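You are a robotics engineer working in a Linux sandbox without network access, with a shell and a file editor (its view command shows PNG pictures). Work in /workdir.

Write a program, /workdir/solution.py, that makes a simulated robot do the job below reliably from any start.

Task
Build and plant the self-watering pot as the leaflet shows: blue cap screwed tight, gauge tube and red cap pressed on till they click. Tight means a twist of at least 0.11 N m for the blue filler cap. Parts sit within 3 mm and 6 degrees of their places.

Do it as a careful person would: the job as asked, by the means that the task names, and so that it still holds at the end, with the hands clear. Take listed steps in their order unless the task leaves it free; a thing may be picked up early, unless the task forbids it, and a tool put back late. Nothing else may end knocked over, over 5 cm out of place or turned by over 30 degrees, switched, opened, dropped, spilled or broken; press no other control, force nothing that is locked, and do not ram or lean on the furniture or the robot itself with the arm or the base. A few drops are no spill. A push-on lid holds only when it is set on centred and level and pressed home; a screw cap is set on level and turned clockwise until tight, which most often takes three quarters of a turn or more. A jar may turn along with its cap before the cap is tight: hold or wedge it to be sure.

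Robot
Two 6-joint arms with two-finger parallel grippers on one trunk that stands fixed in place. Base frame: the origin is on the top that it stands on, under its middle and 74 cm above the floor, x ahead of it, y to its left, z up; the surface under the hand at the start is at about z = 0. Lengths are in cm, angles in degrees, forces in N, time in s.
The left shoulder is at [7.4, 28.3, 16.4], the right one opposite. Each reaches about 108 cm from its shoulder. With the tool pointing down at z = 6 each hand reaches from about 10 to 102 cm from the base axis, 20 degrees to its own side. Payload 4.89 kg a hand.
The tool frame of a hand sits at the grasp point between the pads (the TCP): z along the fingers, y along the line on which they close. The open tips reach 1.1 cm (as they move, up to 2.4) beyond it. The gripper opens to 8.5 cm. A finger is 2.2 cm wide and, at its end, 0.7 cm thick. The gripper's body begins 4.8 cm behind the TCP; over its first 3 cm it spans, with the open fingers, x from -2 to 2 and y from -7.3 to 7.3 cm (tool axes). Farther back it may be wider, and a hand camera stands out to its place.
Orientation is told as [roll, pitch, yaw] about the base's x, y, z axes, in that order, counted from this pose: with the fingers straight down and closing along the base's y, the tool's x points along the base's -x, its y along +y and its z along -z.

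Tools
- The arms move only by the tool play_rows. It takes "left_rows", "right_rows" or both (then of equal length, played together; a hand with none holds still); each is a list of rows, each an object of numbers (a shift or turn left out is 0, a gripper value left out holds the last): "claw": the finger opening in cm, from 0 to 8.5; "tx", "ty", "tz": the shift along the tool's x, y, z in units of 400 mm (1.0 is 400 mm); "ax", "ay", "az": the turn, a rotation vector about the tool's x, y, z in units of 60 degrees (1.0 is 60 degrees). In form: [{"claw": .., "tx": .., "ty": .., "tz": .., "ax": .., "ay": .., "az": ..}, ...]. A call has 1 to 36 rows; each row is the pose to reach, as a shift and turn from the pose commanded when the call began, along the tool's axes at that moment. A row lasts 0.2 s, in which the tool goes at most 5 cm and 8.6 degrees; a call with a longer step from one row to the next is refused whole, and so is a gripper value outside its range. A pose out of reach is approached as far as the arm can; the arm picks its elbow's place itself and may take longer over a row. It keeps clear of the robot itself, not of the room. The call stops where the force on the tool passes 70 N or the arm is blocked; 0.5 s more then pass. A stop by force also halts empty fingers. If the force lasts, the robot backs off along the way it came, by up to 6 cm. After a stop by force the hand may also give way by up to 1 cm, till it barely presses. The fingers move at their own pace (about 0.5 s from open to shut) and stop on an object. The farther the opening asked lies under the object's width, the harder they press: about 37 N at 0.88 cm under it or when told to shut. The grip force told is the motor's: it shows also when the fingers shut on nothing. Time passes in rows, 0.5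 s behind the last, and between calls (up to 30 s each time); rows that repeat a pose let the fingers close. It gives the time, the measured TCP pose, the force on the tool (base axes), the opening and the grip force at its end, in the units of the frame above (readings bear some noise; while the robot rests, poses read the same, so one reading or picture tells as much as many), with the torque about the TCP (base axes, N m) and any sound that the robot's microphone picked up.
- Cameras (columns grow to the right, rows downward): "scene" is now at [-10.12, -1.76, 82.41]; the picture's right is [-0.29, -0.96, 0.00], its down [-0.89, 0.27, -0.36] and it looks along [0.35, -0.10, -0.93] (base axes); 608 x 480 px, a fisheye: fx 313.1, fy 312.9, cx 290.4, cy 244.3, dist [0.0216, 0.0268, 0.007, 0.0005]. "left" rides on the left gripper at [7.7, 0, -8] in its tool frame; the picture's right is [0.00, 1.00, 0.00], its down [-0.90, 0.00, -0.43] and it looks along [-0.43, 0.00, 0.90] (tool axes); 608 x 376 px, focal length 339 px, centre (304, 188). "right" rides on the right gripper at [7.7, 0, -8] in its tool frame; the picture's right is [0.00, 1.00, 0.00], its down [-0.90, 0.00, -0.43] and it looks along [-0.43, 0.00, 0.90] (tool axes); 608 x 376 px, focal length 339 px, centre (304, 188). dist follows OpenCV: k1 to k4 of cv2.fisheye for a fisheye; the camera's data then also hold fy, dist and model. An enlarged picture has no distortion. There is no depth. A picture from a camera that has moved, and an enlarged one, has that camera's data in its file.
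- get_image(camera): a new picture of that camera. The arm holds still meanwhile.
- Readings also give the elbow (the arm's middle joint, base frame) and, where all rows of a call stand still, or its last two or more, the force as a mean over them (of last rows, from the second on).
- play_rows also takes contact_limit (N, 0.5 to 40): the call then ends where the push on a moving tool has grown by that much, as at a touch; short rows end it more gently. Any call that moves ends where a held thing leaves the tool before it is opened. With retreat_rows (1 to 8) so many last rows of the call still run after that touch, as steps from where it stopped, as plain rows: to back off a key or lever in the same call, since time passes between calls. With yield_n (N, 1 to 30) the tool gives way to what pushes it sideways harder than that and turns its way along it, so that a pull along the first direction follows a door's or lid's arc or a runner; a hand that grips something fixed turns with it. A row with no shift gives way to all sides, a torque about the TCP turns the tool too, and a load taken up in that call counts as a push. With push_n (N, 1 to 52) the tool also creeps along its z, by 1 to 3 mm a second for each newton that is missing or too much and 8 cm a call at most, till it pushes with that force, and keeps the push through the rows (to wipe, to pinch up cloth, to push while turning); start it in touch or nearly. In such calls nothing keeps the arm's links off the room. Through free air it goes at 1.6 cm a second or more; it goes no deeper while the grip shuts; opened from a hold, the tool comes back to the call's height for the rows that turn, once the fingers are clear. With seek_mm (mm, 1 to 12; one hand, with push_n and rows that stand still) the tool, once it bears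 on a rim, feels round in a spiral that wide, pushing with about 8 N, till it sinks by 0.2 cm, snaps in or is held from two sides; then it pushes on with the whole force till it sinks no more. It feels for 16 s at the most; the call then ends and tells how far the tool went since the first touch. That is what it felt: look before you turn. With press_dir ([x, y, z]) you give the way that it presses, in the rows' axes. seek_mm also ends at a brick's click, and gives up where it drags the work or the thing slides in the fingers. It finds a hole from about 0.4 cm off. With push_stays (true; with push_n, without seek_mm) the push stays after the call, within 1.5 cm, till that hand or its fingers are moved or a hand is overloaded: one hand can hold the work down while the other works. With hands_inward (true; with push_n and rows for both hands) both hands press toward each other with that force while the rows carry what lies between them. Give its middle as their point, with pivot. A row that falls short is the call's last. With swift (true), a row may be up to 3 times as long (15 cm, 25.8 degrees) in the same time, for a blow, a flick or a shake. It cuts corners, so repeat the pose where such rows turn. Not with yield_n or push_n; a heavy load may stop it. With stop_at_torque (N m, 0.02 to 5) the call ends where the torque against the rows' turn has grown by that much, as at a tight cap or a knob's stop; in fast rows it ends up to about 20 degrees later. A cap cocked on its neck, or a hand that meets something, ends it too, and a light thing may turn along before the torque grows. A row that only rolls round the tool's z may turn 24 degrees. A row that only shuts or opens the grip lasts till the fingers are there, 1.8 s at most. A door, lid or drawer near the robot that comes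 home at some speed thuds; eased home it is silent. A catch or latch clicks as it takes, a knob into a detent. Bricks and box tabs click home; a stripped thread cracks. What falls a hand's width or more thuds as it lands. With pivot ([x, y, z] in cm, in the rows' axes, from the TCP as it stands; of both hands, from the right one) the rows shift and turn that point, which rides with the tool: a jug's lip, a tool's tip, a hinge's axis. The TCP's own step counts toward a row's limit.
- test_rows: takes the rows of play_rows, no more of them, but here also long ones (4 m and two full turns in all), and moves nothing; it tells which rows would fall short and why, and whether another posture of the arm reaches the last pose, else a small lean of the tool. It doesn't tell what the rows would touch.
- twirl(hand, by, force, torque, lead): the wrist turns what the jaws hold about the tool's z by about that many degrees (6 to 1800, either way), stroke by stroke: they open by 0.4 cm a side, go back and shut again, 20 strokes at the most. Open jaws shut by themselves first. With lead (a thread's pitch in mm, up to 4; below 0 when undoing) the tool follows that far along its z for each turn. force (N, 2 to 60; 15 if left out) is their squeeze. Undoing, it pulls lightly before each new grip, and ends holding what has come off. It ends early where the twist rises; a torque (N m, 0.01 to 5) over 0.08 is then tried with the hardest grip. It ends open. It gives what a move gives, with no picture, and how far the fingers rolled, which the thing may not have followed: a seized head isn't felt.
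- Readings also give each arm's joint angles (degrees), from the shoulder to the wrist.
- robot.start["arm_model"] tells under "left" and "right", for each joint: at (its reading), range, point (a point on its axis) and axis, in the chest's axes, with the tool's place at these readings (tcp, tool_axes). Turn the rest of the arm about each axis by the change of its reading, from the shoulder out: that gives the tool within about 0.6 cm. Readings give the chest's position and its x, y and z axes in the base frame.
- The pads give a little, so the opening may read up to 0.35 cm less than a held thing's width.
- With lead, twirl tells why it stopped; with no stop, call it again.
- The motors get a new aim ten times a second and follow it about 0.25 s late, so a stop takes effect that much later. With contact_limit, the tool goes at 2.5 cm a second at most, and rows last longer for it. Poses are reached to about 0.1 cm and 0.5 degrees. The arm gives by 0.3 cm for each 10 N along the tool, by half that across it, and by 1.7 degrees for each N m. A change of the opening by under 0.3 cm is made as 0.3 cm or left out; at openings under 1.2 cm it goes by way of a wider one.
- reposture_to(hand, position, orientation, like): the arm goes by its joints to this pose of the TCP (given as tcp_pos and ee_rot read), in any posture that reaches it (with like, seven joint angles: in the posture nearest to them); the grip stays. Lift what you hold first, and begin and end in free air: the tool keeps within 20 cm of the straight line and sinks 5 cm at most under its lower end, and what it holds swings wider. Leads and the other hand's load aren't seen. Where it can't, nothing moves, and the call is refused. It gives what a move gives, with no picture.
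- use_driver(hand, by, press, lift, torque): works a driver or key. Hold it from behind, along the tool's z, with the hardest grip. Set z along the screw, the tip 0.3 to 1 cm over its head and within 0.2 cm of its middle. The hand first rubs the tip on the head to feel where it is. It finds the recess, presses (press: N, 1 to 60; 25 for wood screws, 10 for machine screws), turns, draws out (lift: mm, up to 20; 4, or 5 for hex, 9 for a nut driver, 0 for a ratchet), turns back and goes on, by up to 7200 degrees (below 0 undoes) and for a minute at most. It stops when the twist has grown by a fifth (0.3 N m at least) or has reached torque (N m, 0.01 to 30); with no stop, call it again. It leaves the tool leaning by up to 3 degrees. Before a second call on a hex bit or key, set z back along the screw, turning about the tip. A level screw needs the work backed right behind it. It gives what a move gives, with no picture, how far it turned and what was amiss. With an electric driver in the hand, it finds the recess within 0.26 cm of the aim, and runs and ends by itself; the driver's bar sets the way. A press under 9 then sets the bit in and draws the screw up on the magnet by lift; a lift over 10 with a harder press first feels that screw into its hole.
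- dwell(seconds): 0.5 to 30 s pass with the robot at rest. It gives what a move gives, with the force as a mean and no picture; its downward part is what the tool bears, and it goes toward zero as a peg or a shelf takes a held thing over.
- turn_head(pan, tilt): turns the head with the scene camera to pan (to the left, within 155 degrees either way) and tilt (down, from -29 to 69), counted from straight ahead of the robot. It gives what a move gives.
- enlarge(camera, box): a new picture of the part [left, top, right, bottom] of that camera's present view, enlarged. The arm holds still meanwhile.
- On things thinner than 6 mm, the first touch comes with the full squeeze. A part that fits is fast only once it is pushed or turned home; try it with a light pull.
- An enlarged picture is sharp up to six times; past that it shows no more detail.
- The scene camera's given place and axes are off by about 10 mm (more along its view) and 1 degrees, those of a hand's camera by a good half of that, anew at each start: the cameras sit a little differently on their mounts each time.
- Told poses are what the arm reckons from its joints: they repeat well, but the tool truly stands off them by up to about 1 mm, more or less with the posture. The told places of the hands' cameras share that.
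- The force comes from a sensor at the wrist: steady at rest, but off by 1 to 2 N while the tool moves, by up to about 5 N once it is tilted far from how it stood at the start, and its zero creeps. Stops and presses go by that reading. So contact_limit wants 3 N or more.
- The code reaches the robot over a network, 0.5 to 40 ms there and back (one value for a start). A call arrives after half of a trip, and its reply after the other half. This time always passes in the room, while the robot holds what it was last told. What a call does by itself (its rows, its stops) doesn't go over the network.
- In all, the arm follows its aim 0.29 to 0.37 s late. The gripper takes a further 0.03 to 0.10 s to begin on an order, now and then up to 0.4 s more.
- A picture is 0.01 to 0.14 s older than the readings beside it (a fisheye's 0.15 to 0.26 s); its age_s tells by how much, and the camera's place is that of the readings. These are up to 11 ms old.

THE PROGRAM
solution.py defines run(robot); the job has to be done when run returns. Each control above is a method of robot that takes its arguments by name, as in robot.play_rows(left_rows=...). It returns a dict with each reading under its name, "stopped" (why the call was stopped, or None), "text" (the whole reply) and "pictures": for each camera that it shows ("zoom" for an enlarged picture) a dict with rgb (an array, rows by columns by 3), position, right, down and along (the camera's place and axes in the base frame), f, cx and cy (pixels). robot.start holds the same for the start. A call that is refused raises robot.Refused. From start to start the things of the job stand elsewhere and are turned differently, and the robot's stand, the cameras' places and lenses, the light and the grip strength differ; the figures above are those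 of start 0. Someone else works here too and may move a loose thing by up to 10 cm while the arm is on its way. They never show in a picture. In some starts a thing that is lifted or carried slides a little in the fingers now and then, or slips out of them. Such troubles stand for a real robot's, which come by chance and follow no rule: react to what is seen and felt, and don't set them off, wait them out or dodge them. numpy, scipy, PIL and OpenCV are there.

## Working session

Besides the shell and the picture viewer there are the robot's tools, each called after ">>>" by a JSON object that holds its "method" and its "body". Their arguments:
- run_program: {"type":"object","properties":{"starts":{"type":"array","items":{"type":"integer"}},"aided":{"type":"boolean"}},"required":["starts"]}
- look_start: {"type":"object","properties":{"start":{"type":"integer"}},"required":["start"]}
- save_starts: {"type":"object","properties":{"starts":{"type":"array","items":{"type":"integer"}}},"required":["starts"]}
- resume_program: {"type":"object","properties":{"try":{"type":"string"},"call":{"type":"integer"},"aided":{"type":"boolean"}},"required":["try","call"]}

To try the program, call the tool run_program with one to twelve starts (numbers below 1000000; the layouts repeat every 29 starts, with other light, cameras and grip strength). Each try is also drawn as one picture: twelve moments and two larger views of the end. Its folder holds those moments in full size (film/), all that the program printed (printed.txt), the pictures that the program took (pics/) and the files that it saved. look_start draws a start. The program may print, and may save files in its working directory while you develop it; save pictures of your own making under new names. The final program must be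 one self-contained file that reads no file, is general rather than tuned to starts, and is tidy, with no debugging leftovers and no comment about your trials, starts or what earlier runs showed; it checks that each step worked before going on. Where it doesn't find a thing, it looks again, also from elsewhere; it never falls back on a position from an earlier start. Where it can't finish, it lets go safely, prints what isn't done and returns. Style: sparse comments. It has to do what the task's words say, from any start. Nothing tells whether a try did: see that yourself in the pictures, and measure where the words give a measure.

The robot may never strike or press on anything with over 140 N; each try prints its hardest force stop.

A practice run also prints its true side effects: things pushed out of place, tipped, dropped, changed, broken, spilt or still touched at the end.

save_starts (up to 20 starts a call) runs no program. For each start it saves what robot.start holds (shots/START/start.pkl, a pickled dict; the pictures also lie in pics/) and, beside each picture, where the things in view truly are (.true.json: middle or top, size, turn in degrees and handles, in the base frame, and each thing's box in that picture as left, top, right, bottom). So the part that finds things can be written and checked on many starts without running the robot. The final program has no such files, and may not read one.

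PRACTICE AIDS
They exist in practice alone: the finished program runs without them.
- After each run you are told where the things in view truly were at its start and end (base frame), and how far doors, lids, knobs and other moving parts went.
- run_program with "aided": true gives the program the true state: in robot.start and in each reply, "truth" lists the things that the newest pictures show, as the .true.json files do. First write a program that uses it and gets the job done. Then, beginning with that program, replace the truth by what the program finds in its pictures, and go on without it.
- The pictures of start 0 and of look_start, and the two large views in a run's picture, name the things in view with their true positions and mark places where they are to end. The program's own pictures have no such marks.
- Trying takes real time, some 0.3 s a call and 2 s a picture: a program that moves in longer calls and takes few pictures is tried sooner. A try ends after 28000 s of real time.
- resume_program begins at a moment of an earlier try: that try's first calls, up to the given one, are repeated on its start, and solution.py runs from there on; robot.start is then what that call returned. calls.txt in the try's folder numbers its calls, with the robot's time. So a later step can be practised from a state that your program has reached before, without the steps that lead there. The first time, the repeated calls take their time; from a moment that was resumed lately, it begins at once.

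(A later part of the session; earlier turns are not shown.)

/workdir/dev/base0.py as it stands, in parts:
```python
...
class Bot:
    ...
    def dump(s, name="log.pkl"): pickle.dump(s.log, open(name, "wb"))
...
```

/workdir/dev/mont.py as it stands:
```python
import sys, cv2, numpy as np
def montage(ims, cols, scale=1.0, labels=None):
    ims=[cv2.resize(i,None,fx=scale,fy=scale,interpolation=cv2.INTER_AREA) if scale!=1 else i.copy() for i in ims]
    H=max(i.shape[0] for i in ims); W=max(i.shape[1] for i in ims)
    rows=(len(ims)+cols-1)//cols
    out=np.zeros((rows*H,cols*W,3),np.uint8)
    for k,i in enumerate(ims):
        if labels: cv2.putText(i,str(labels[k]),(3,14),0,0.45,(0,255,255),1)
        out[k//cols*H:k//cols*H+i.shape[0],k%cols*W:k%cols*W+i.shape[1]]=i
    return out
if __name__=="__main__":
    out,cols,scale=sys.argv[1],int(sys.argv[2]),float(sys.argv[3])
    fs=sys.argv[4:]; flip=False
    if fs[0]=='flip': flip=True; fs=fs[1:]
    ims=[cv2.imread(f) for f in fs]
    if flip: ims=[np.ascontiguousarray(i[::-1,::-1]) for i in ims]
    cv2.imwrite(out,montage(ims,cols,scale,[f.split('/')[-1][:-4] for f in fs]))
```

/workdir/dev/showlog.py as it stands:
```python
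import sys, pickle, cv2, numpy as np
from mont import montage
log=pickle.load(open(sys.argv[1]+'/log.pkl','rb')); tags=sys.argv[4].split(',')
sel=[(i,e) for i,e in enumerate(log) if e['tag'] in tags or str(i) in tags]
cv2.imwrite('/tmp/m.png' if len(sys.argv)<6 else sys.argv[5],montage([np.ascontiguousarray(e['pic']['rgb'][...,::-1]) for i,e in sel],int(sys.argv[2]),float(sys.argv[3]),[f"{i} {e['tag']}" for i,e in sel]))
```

View /tmp/m.png

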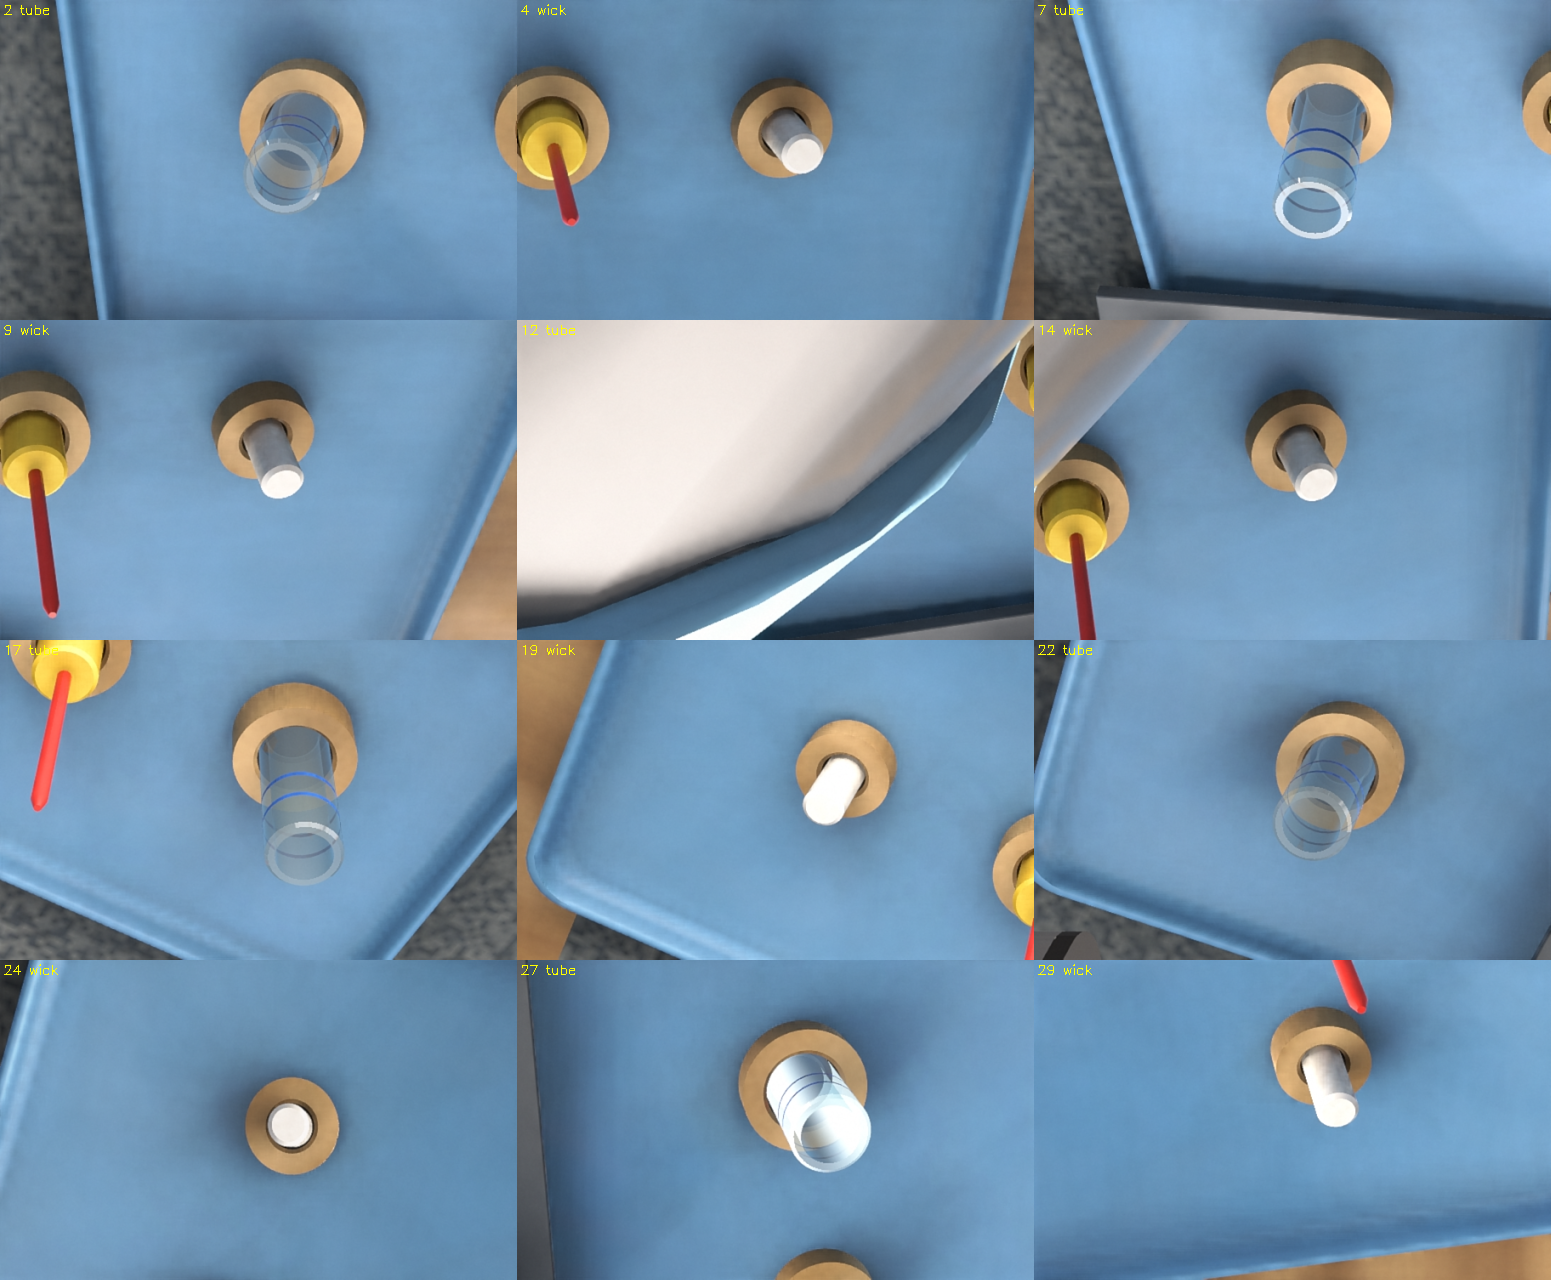

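View /tmp/m2.png

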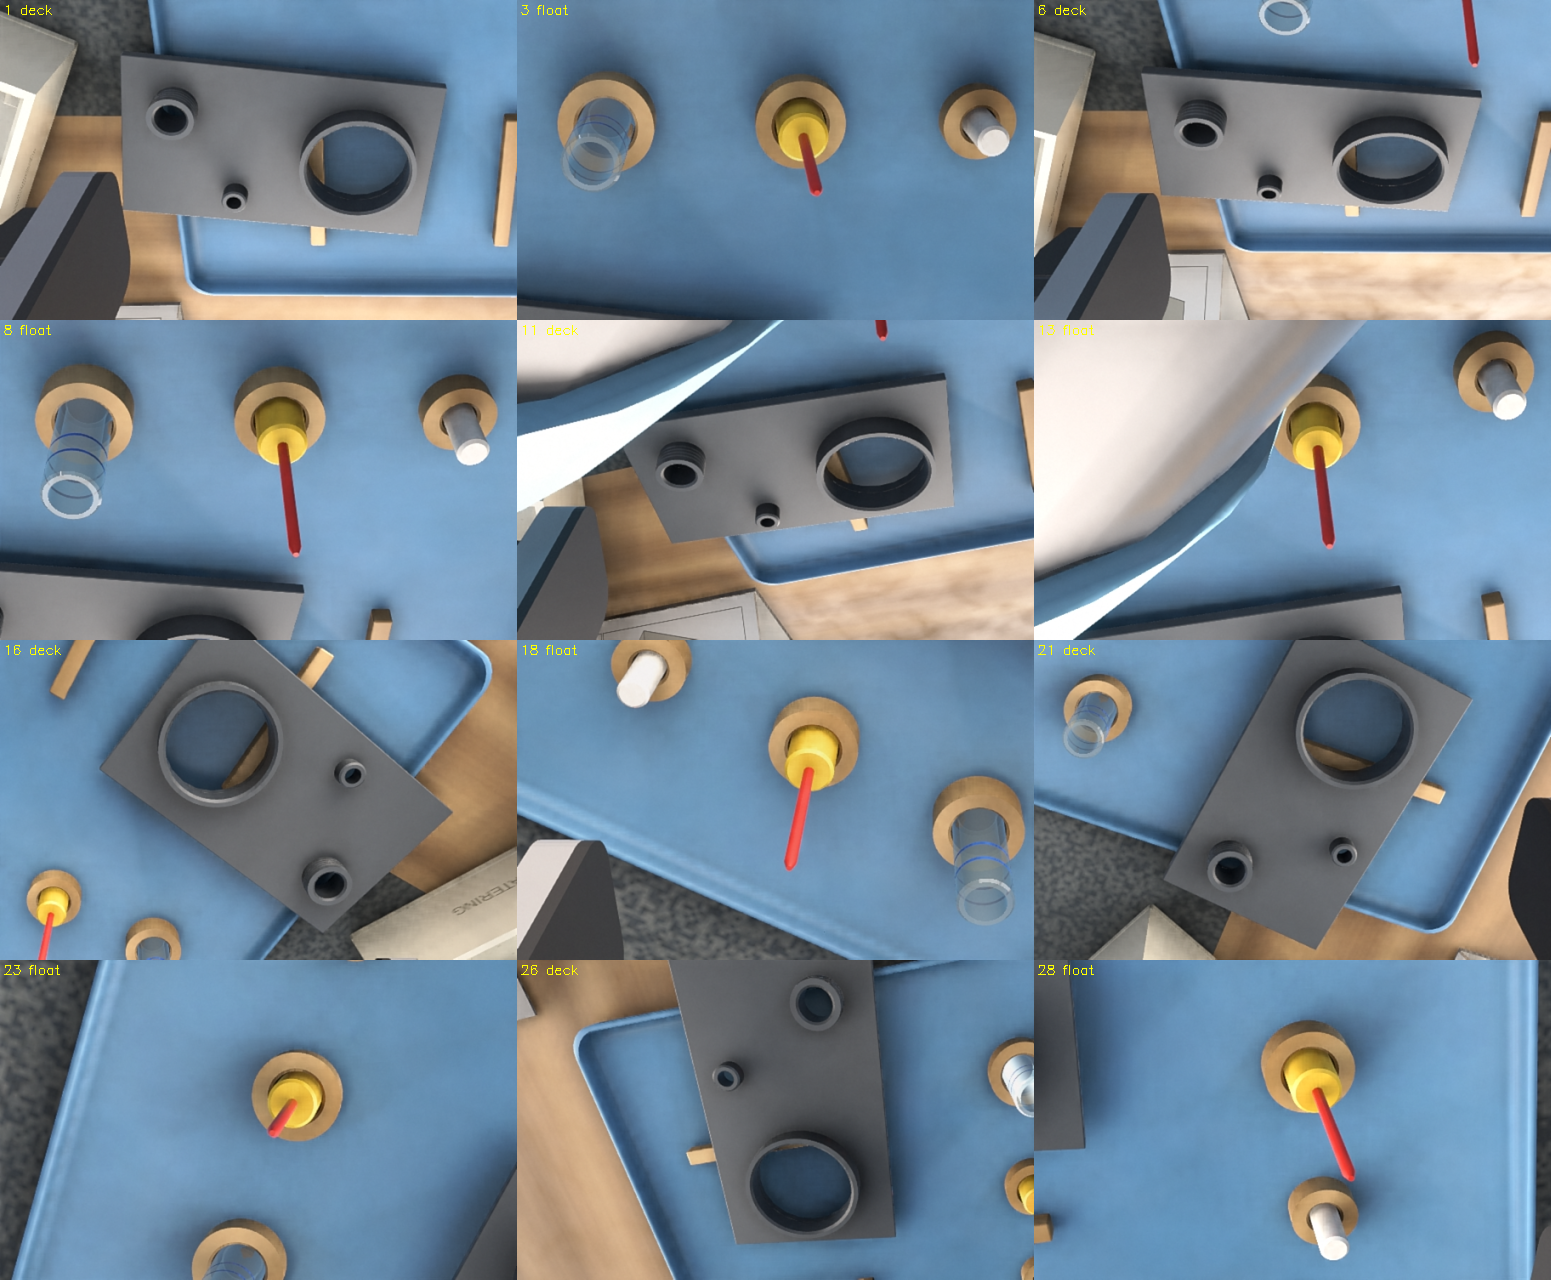

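View /tmp/m3.png

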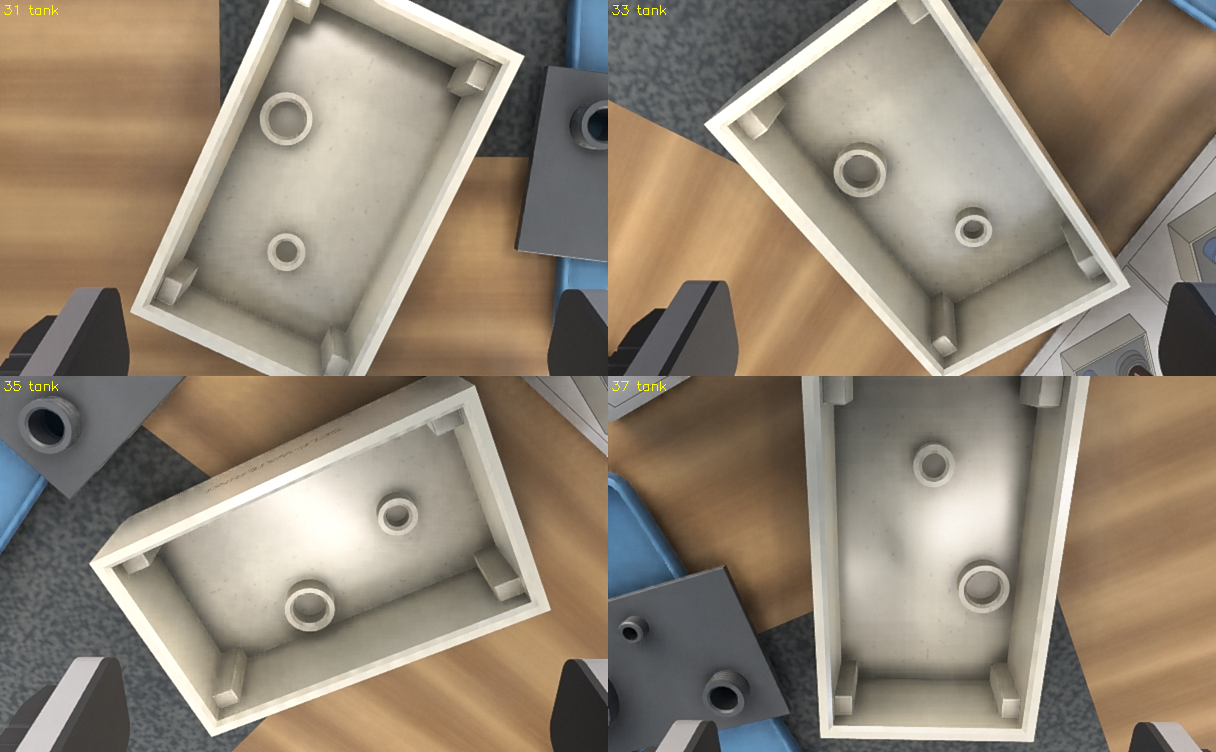

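```bash
cd /workdir; python3 dev/showlog.py runs/005_start0 4 0.62 pot,plant /tmp/m.png; python3 dev/showlog.py runs/005_start0 5 0.5 strainer,red,blue /tmp/m2.png; python3 dev/showlog.py runs/005_start0 5 0.5 cal /tmp/m3.png
```

```text
(no output)
```

View /tmp/m.png

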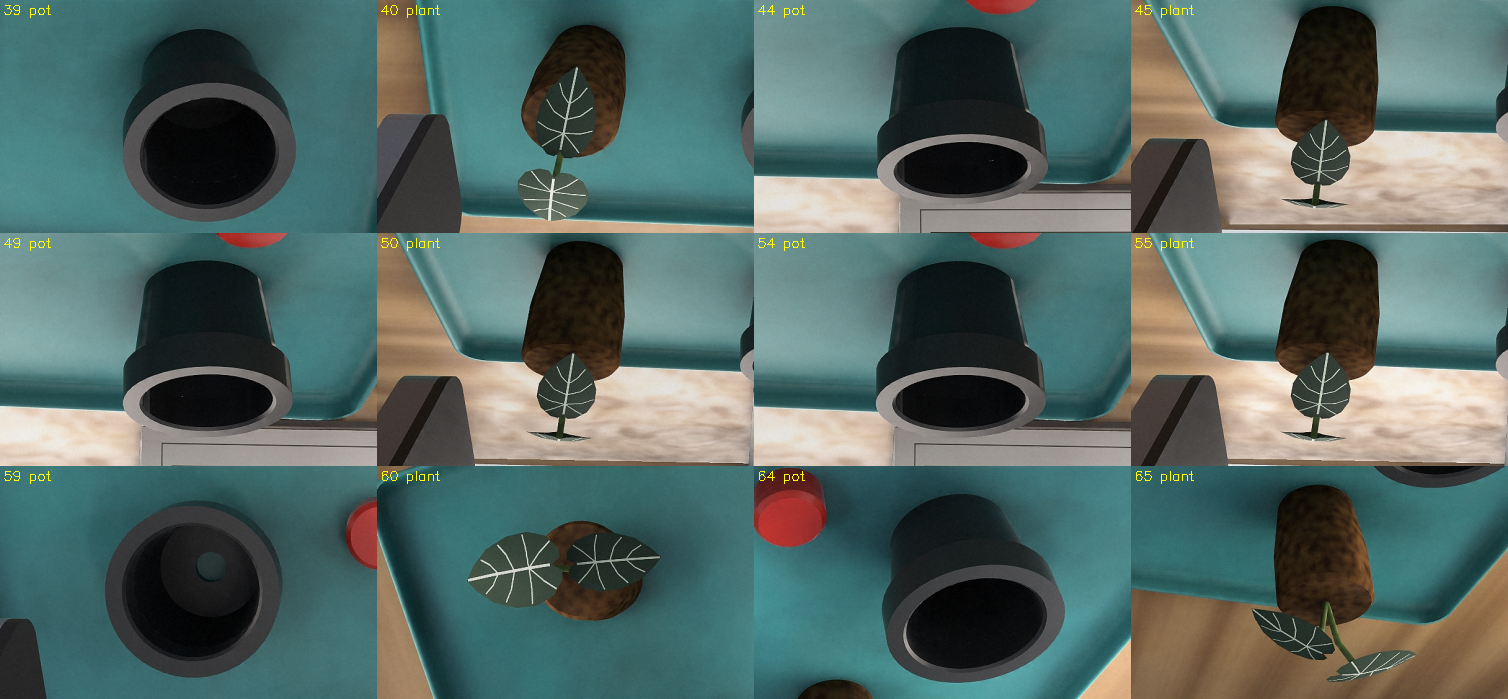

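View /tmp/m2.png

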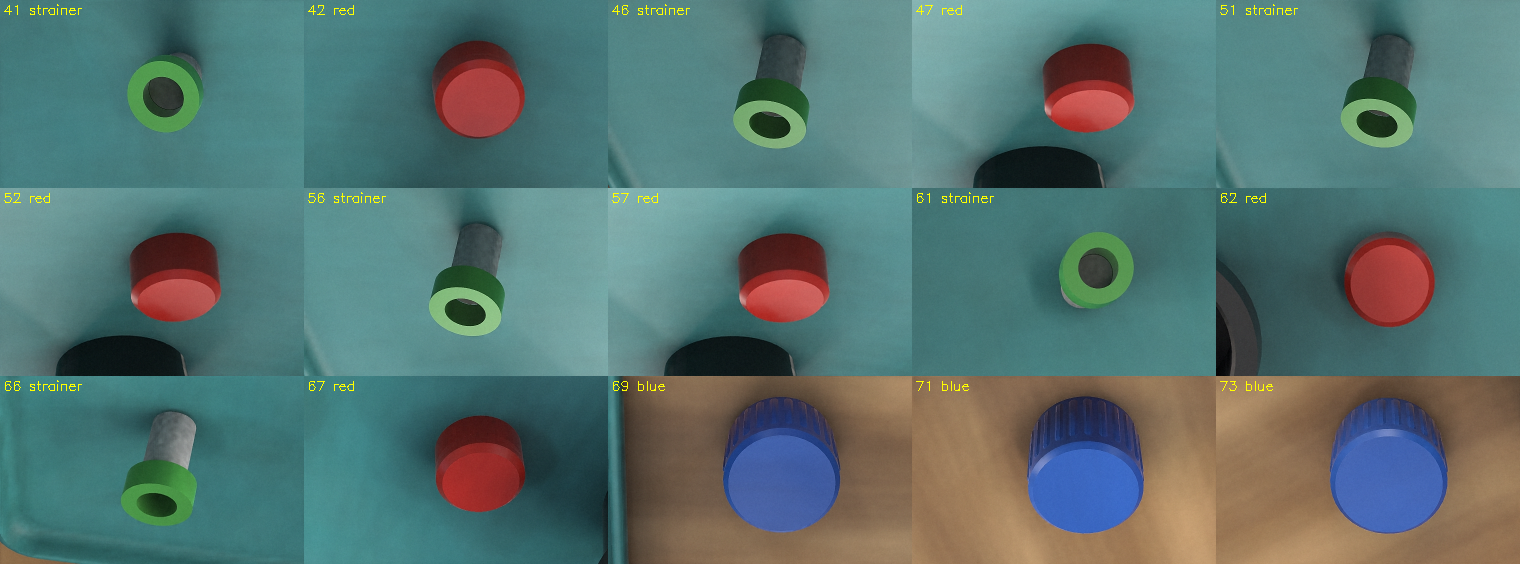

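View /tmp/m3.png

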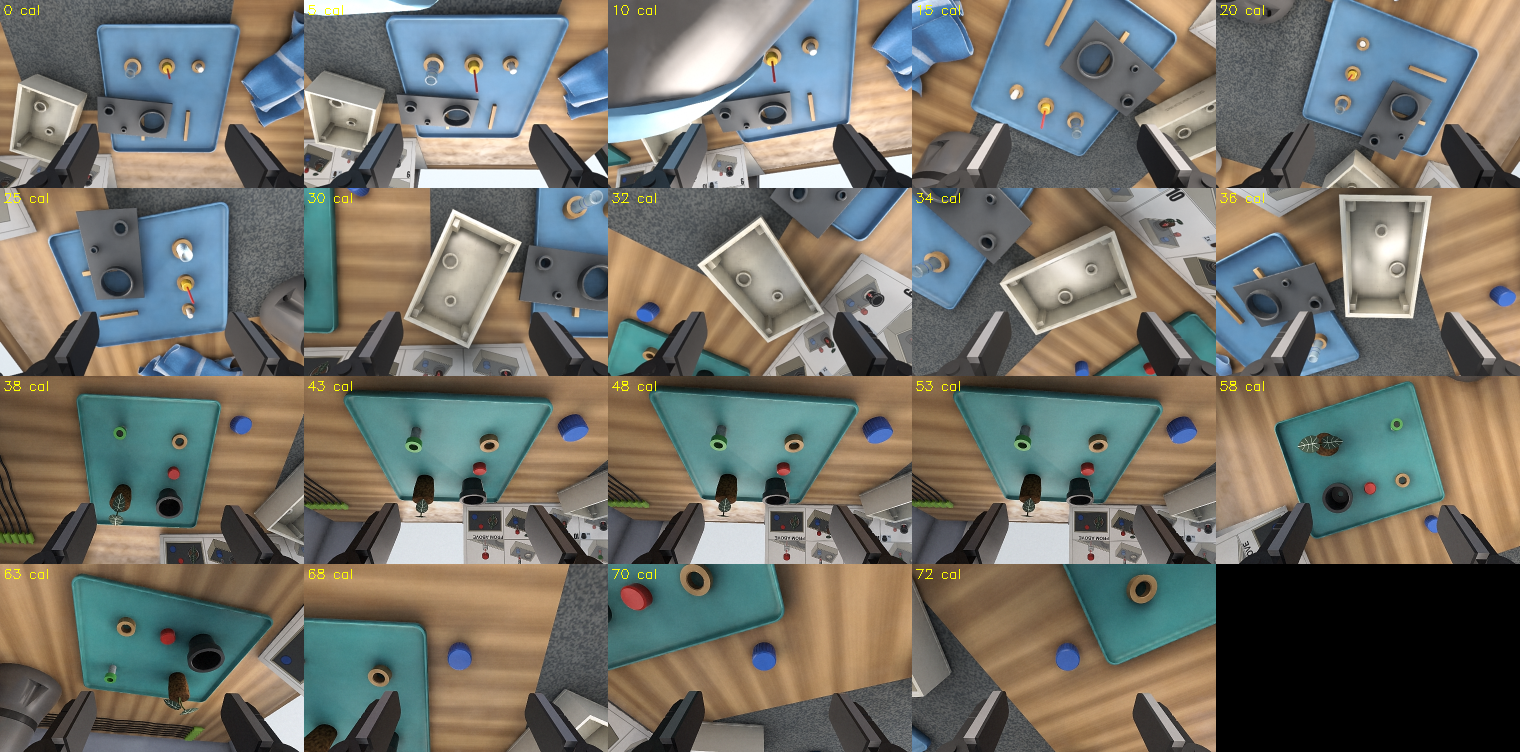

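```bash
cd /workdir/dev; cat > ba.py <<'EOF'
import pickle, sys, cv2, numpy as np, itertools
from scipy.optimize import least_squares
from scipy.spatial.transform import Rotation as Rot
def cam(pic, c):
    A = np.array([pic['right'], pic['down'], pic['along']]); U,_,Vt=np.linalg.svd(A); A=U@Vt
    return Rot.from_rotvec(c[:3], degrees=True).as_matrix() @ A, pic['position'] + A.T @ c[3:6]
def rays(pic, c, uv):
    A, C = cam(pic, c)
    d = np.c_[(uv[:,0]+.5-pic['cx'])/pic['f'], (uv[:,1]+.5-pic['cy'])/pic['f'], np.ones(len(uv))] @ A
    return C, d/np.linalg.norm(d,axis=1)[:,None]
def proj(pic,c,X):
    A,C=cam(pic,c); d=(X-C)@A.T
    return np.stack([pic['cx']-.5+pic['f']*d[...,0]/d[...,2], pic['cy']-.5+pic['f']*d[...,1]/d[...,2]],-1)
def calib(pics):
    c=np.zeros(6); res=12.
    for it in range(2):
        feats=[]
        for p in pics:
            A,C=cam(p,c); ctr=C+A[2]*(-C[2]/A[2,2])
            xs,ys=np.meshgrid(ctr[0]+np.arange(-400,400)/res,ctr[1]+np.arange(-400,400)/res); X=np.stack([xs,ys,0*xs],-1)
            uv=proj(p,c,X).astype('f4'); uv[(X-C)@A[2]<1]=-100
            g=cv2.cvtColor(p['rgb'],cv2.COLOR_RGB2GRAY)
            m=np.ones_like(g); m[225:,:215]=0; m[225:,395:]=0; m[:6]=0;m[-6:]=0;m[:,:6]=0;m[:,-6:]=0
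            im=cv2.remap(g,uv[...,0],uv[...,1],cv2.INTER_CUBIC); mm=cv2.remap(m,uv[...,0],uv[...,1],cv2.INTER_NEAREST)
            feats.append((im,mm,X[0,0,:2]))
        M=[]
        for i,j in itertools.combinations(range(len(pics)),2):
            a,ma,oa=feats[i]; b,mb,ob=feats[j]
            T=np.array([[1,0,(ob-oa)[0]*res],[0,1,(ob-oa)[1]*res]])
            b2=cv2.warpAffine(b,T,(800,800),flags=cv2.INTER_CUBIC); mb2=cv2.warpAffine(mb,T,(800,800),flags=0)
            m=cv2.erode(ma*mb2,np.ones((25,25)))
            if m.sum()<2000: continue
            hp=lambda x:(lambda y:np.clip(128+40*y/np.sqrt(cv2.GaussianBlur(y*y,(0,0),10)+4),0,255).astype('u1'))(cv2.GaussianBlur(x.astype('f4'),(0,0),1)-cv2.GaussianBlur(x.astype('f4'),(0,0),6))
            a2,b2=hp(a),hp(b2)
            pts=cv2.goodFeaturesToTrack(a2,400,.05,12,mask=m,blockSize=15)
            if pts is None: continue
            for (x,y) in pts[:,0].astype(int):
                S=28 if it==0 else 16
                if min(x,y)<45 or max(x,y)>755: continue
                r=cv2.matchTemplate(b2[y-S:y+S+1,x-S:x+S+1],a2[y-12:y+13,x-12:x+13],cv2.TM_CCOEFF_NORMED)
                _,v,_,(u,w)=cv2.minMaxLoc(r)
                if v<.8 or min(u,w)==0 or max(u,w)==r.shape[0]-1: continue
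                du=.5*(r[w,u-1]-r[w,u+1])/(r[w,u-1]-2*v+r[w,u+1]); dw=.5*(r[w-1,u]-r[w+1,u])/(r[w-1,u]-2*v+r[w+1,u])
                Xa=np.r_[oa+np.array([x,y])/res,0]; Xb=np.r_[oa+np.array([x+u+du-(S-12),y+w+dw-(S-12)])/res,0]
                M.append((i,j,*proj(pics[i],c,Xa),*proj(pics[j],c,Xb)))
        M=np.array(M)
        def f(x):
            out=np.zeros((len(M),2))
            for i,p in enumerate(pics):
                for col,sl,sg in ((0,slice(2,4),1),(1,slice(4,6),-1)):
                    k=M[:,col]==i
                    C,d=rays(p,x,M[k,sl]); out[k]+=sg*(C+d*((x[6]-C[2])/d[:,2])[:,None])[:,:2]
            return out.ravel()
        x=np.r_[c,0]
        for sc in (.3,.1,.04): x=least_squares(f,x,loss='cauchy',f_scale=sc).x
        c=x[:6]; print(len(M),x.round(3),np.median(np.abs(f(x))))
    return c
if __name__=='__main__':
    log=pickle.load(open(sys.argv[1]+'/log.pkl','rb')); out={}
    for h in ('left','right'):
        out[h]=calib([e['pic'] for e in log if e['hand']==h and e['tag']=='cal'])
    pickle.dump(out,open(sys.argv[1]+'/cal.pkl','wb'))
EOF
time python3 ba.py ../runs/005_start0
```

```text
975 [-0.098  0.587  0.068 -0.558  0.317  0.284 -0.117] 0.040161474618431114
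1135 [-0.144  0.598  0.071 -0.559  0.348  0.292 -0.111] 0.02462960397518188
1793 [ 0.285  0.158  0.786 -0.445 -0.046  0.161 -0.024] 0.04607787543218489
1318 [ 0.283  0.164  0.792 -0.442 -0.048  0.173 -0.027] 0.02987390330201123
real	0m12.984s
user	0m13.702s
sys	0m0.740s
```

```bash
cd /workdir/dev; cat > meas.py <<'EOF'
import pickle, cv2, numpy as np
from ba import *
from mont import montage
log=pickle.load(open('../runs/005_start0/log.pkl','rb')); cal=pickle.load(open('../runs/005_start0/cal.pkl','rb'))
def sample(e,X):
    uv=proj(e['pic'],cal[e['hand']],X).astype('f4')
    return cv2.remap(np.ascontiguousarray(e['pic']['rgb'][...,::-1]),uv[...,0],uv[...,1],cv2.INTER_CUBIC)
def plane(e,o,ex,ey,xr,yr,res,gain=1.):
    xs,ys=np.meshgrid(np.arange(xr[0],xr[1],1/res),np.arange(yr[1],yr[0],-1/res))
    im=sample(e,np.array(o)+xs[...,None]*ex+ys[...,None]*ey)
    im=(255*(im/255.)**(1/gain)).astype('u1')
    for x in np.arange(np.ceil(xr[0]),xr[1],1.):
        for y in np.arange(np.ceil(yr[0]),yr[1],1.):
            u,v=int(round((x-xr[0])*res)),int(round((yr[1]-y)*res))
            cv2.drawMarker(im,(u,v),(0,0,255) if x==0 or y==0 else (0,255,255),0,5,1)
    return im
def side(e,o,xr,zr,res,gain=1.):
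    A,C=cam(e['pic'],cal[e['hand']]); d=np.array(o)-C; ex=np.cross(d,[0,0,1]); ex/=np.linalg.norm(ex)
    return plane(e,o,ex,np.array([0,0,1.]),xr,zr,res,gain)
if __name__=='__main__':
    a=np.radians(155); ex=np.array([np.cos(a),np.sin(a),0]); ey=np.array([-np.sin(a),np.cos(a),0])
    ims=[plane(log[i],[39.6,7.2,z],ex,ey,(-9.5,9.5),(-6,6),40) for i,z in ((33,5.6),(35,5.6),(33,1.4),(35,1.4))]
    cv2.imwrite('/tmp/m.png',montage(ims,2))
EOF
python3 meas.py
```

```text
(no output)
```

View /tmp/m.png

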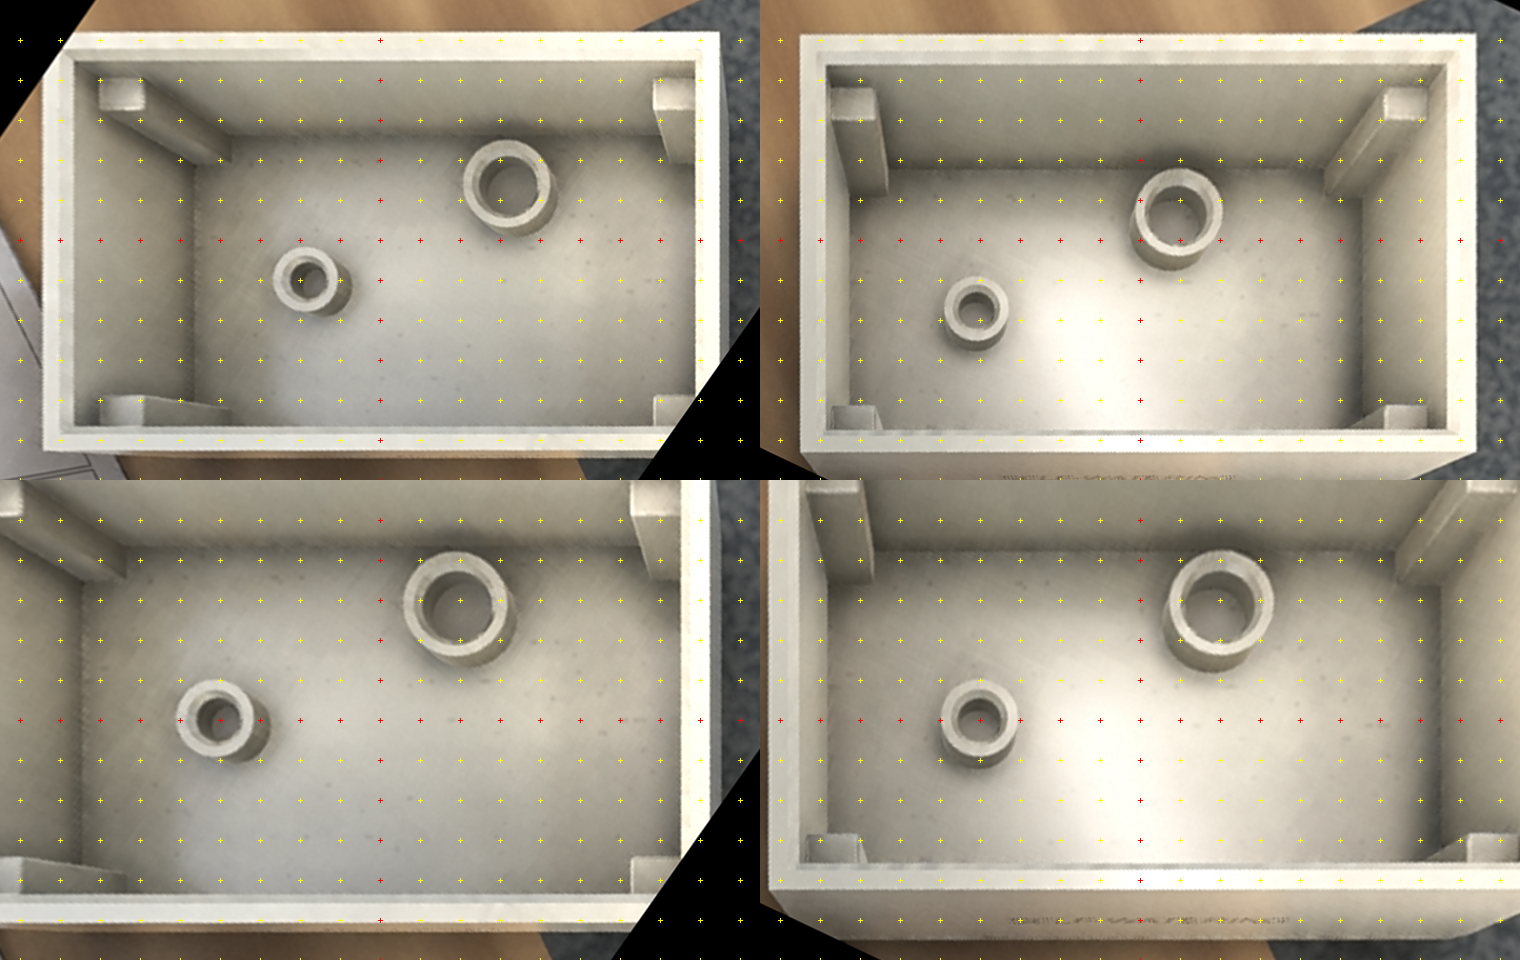

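```bash
cd /workdir/dev; python3 - <<'EOF'
from meas import *
ims=[side(log[7],[28,25.5,.4],(-2,2),(-1.5,7),70),side(log[17],[28,25.5,.4],(-2,2),(-1.5,7),70),side(log[8],[28,32,.4],(-2,2),(-1,8),66),side(log[14],[28,38.5,.4],(-2,2),(-1.5,7),70),side(log[46],[25.6,-31.2,.4],(-2,2),(-1.5,7),70,1.5)]
a=montage(ims,5)
ims=[side(log[44],[40.5,-21.9,.4],(-3,3),(-1.2,8.4),50,2),side(log[65],[39.5,-31.8,.4],(-4,5),(-1.2,8.4),50,2),side(log[45],[39.5,-31.8,.4],(-3,3),(-1.2,8.4),50,2)]
b=np.hstack(ims+[np.vstack([side(log[47],[34.3,-21.1,.4],(-2,2),(-1,2.4),60),side(log[71],[24.3,-9.6,0],(-2,2),(-1,3.6),60)])[:480]])
cv2.imwrite('/tmp/m.png',montage([a,b],1))
a=np.radians(-97); ex=np.array([np.cos(a),np.sin(a),0]); ey=np.array([-np.sin(a),np.cos(a),0])
ims=[plane(log[i],[39.5,25.2,z],ex,ey,(-9,9),(-5.5,5.5),40,1.5) for i,z in ((21,1.7),(1,1.7),(21,2.9),(1,2.9))]
cv2.imwrite('/tmp/m2.png',montage(ims,2))
EOF
```

```text
(no output)
```

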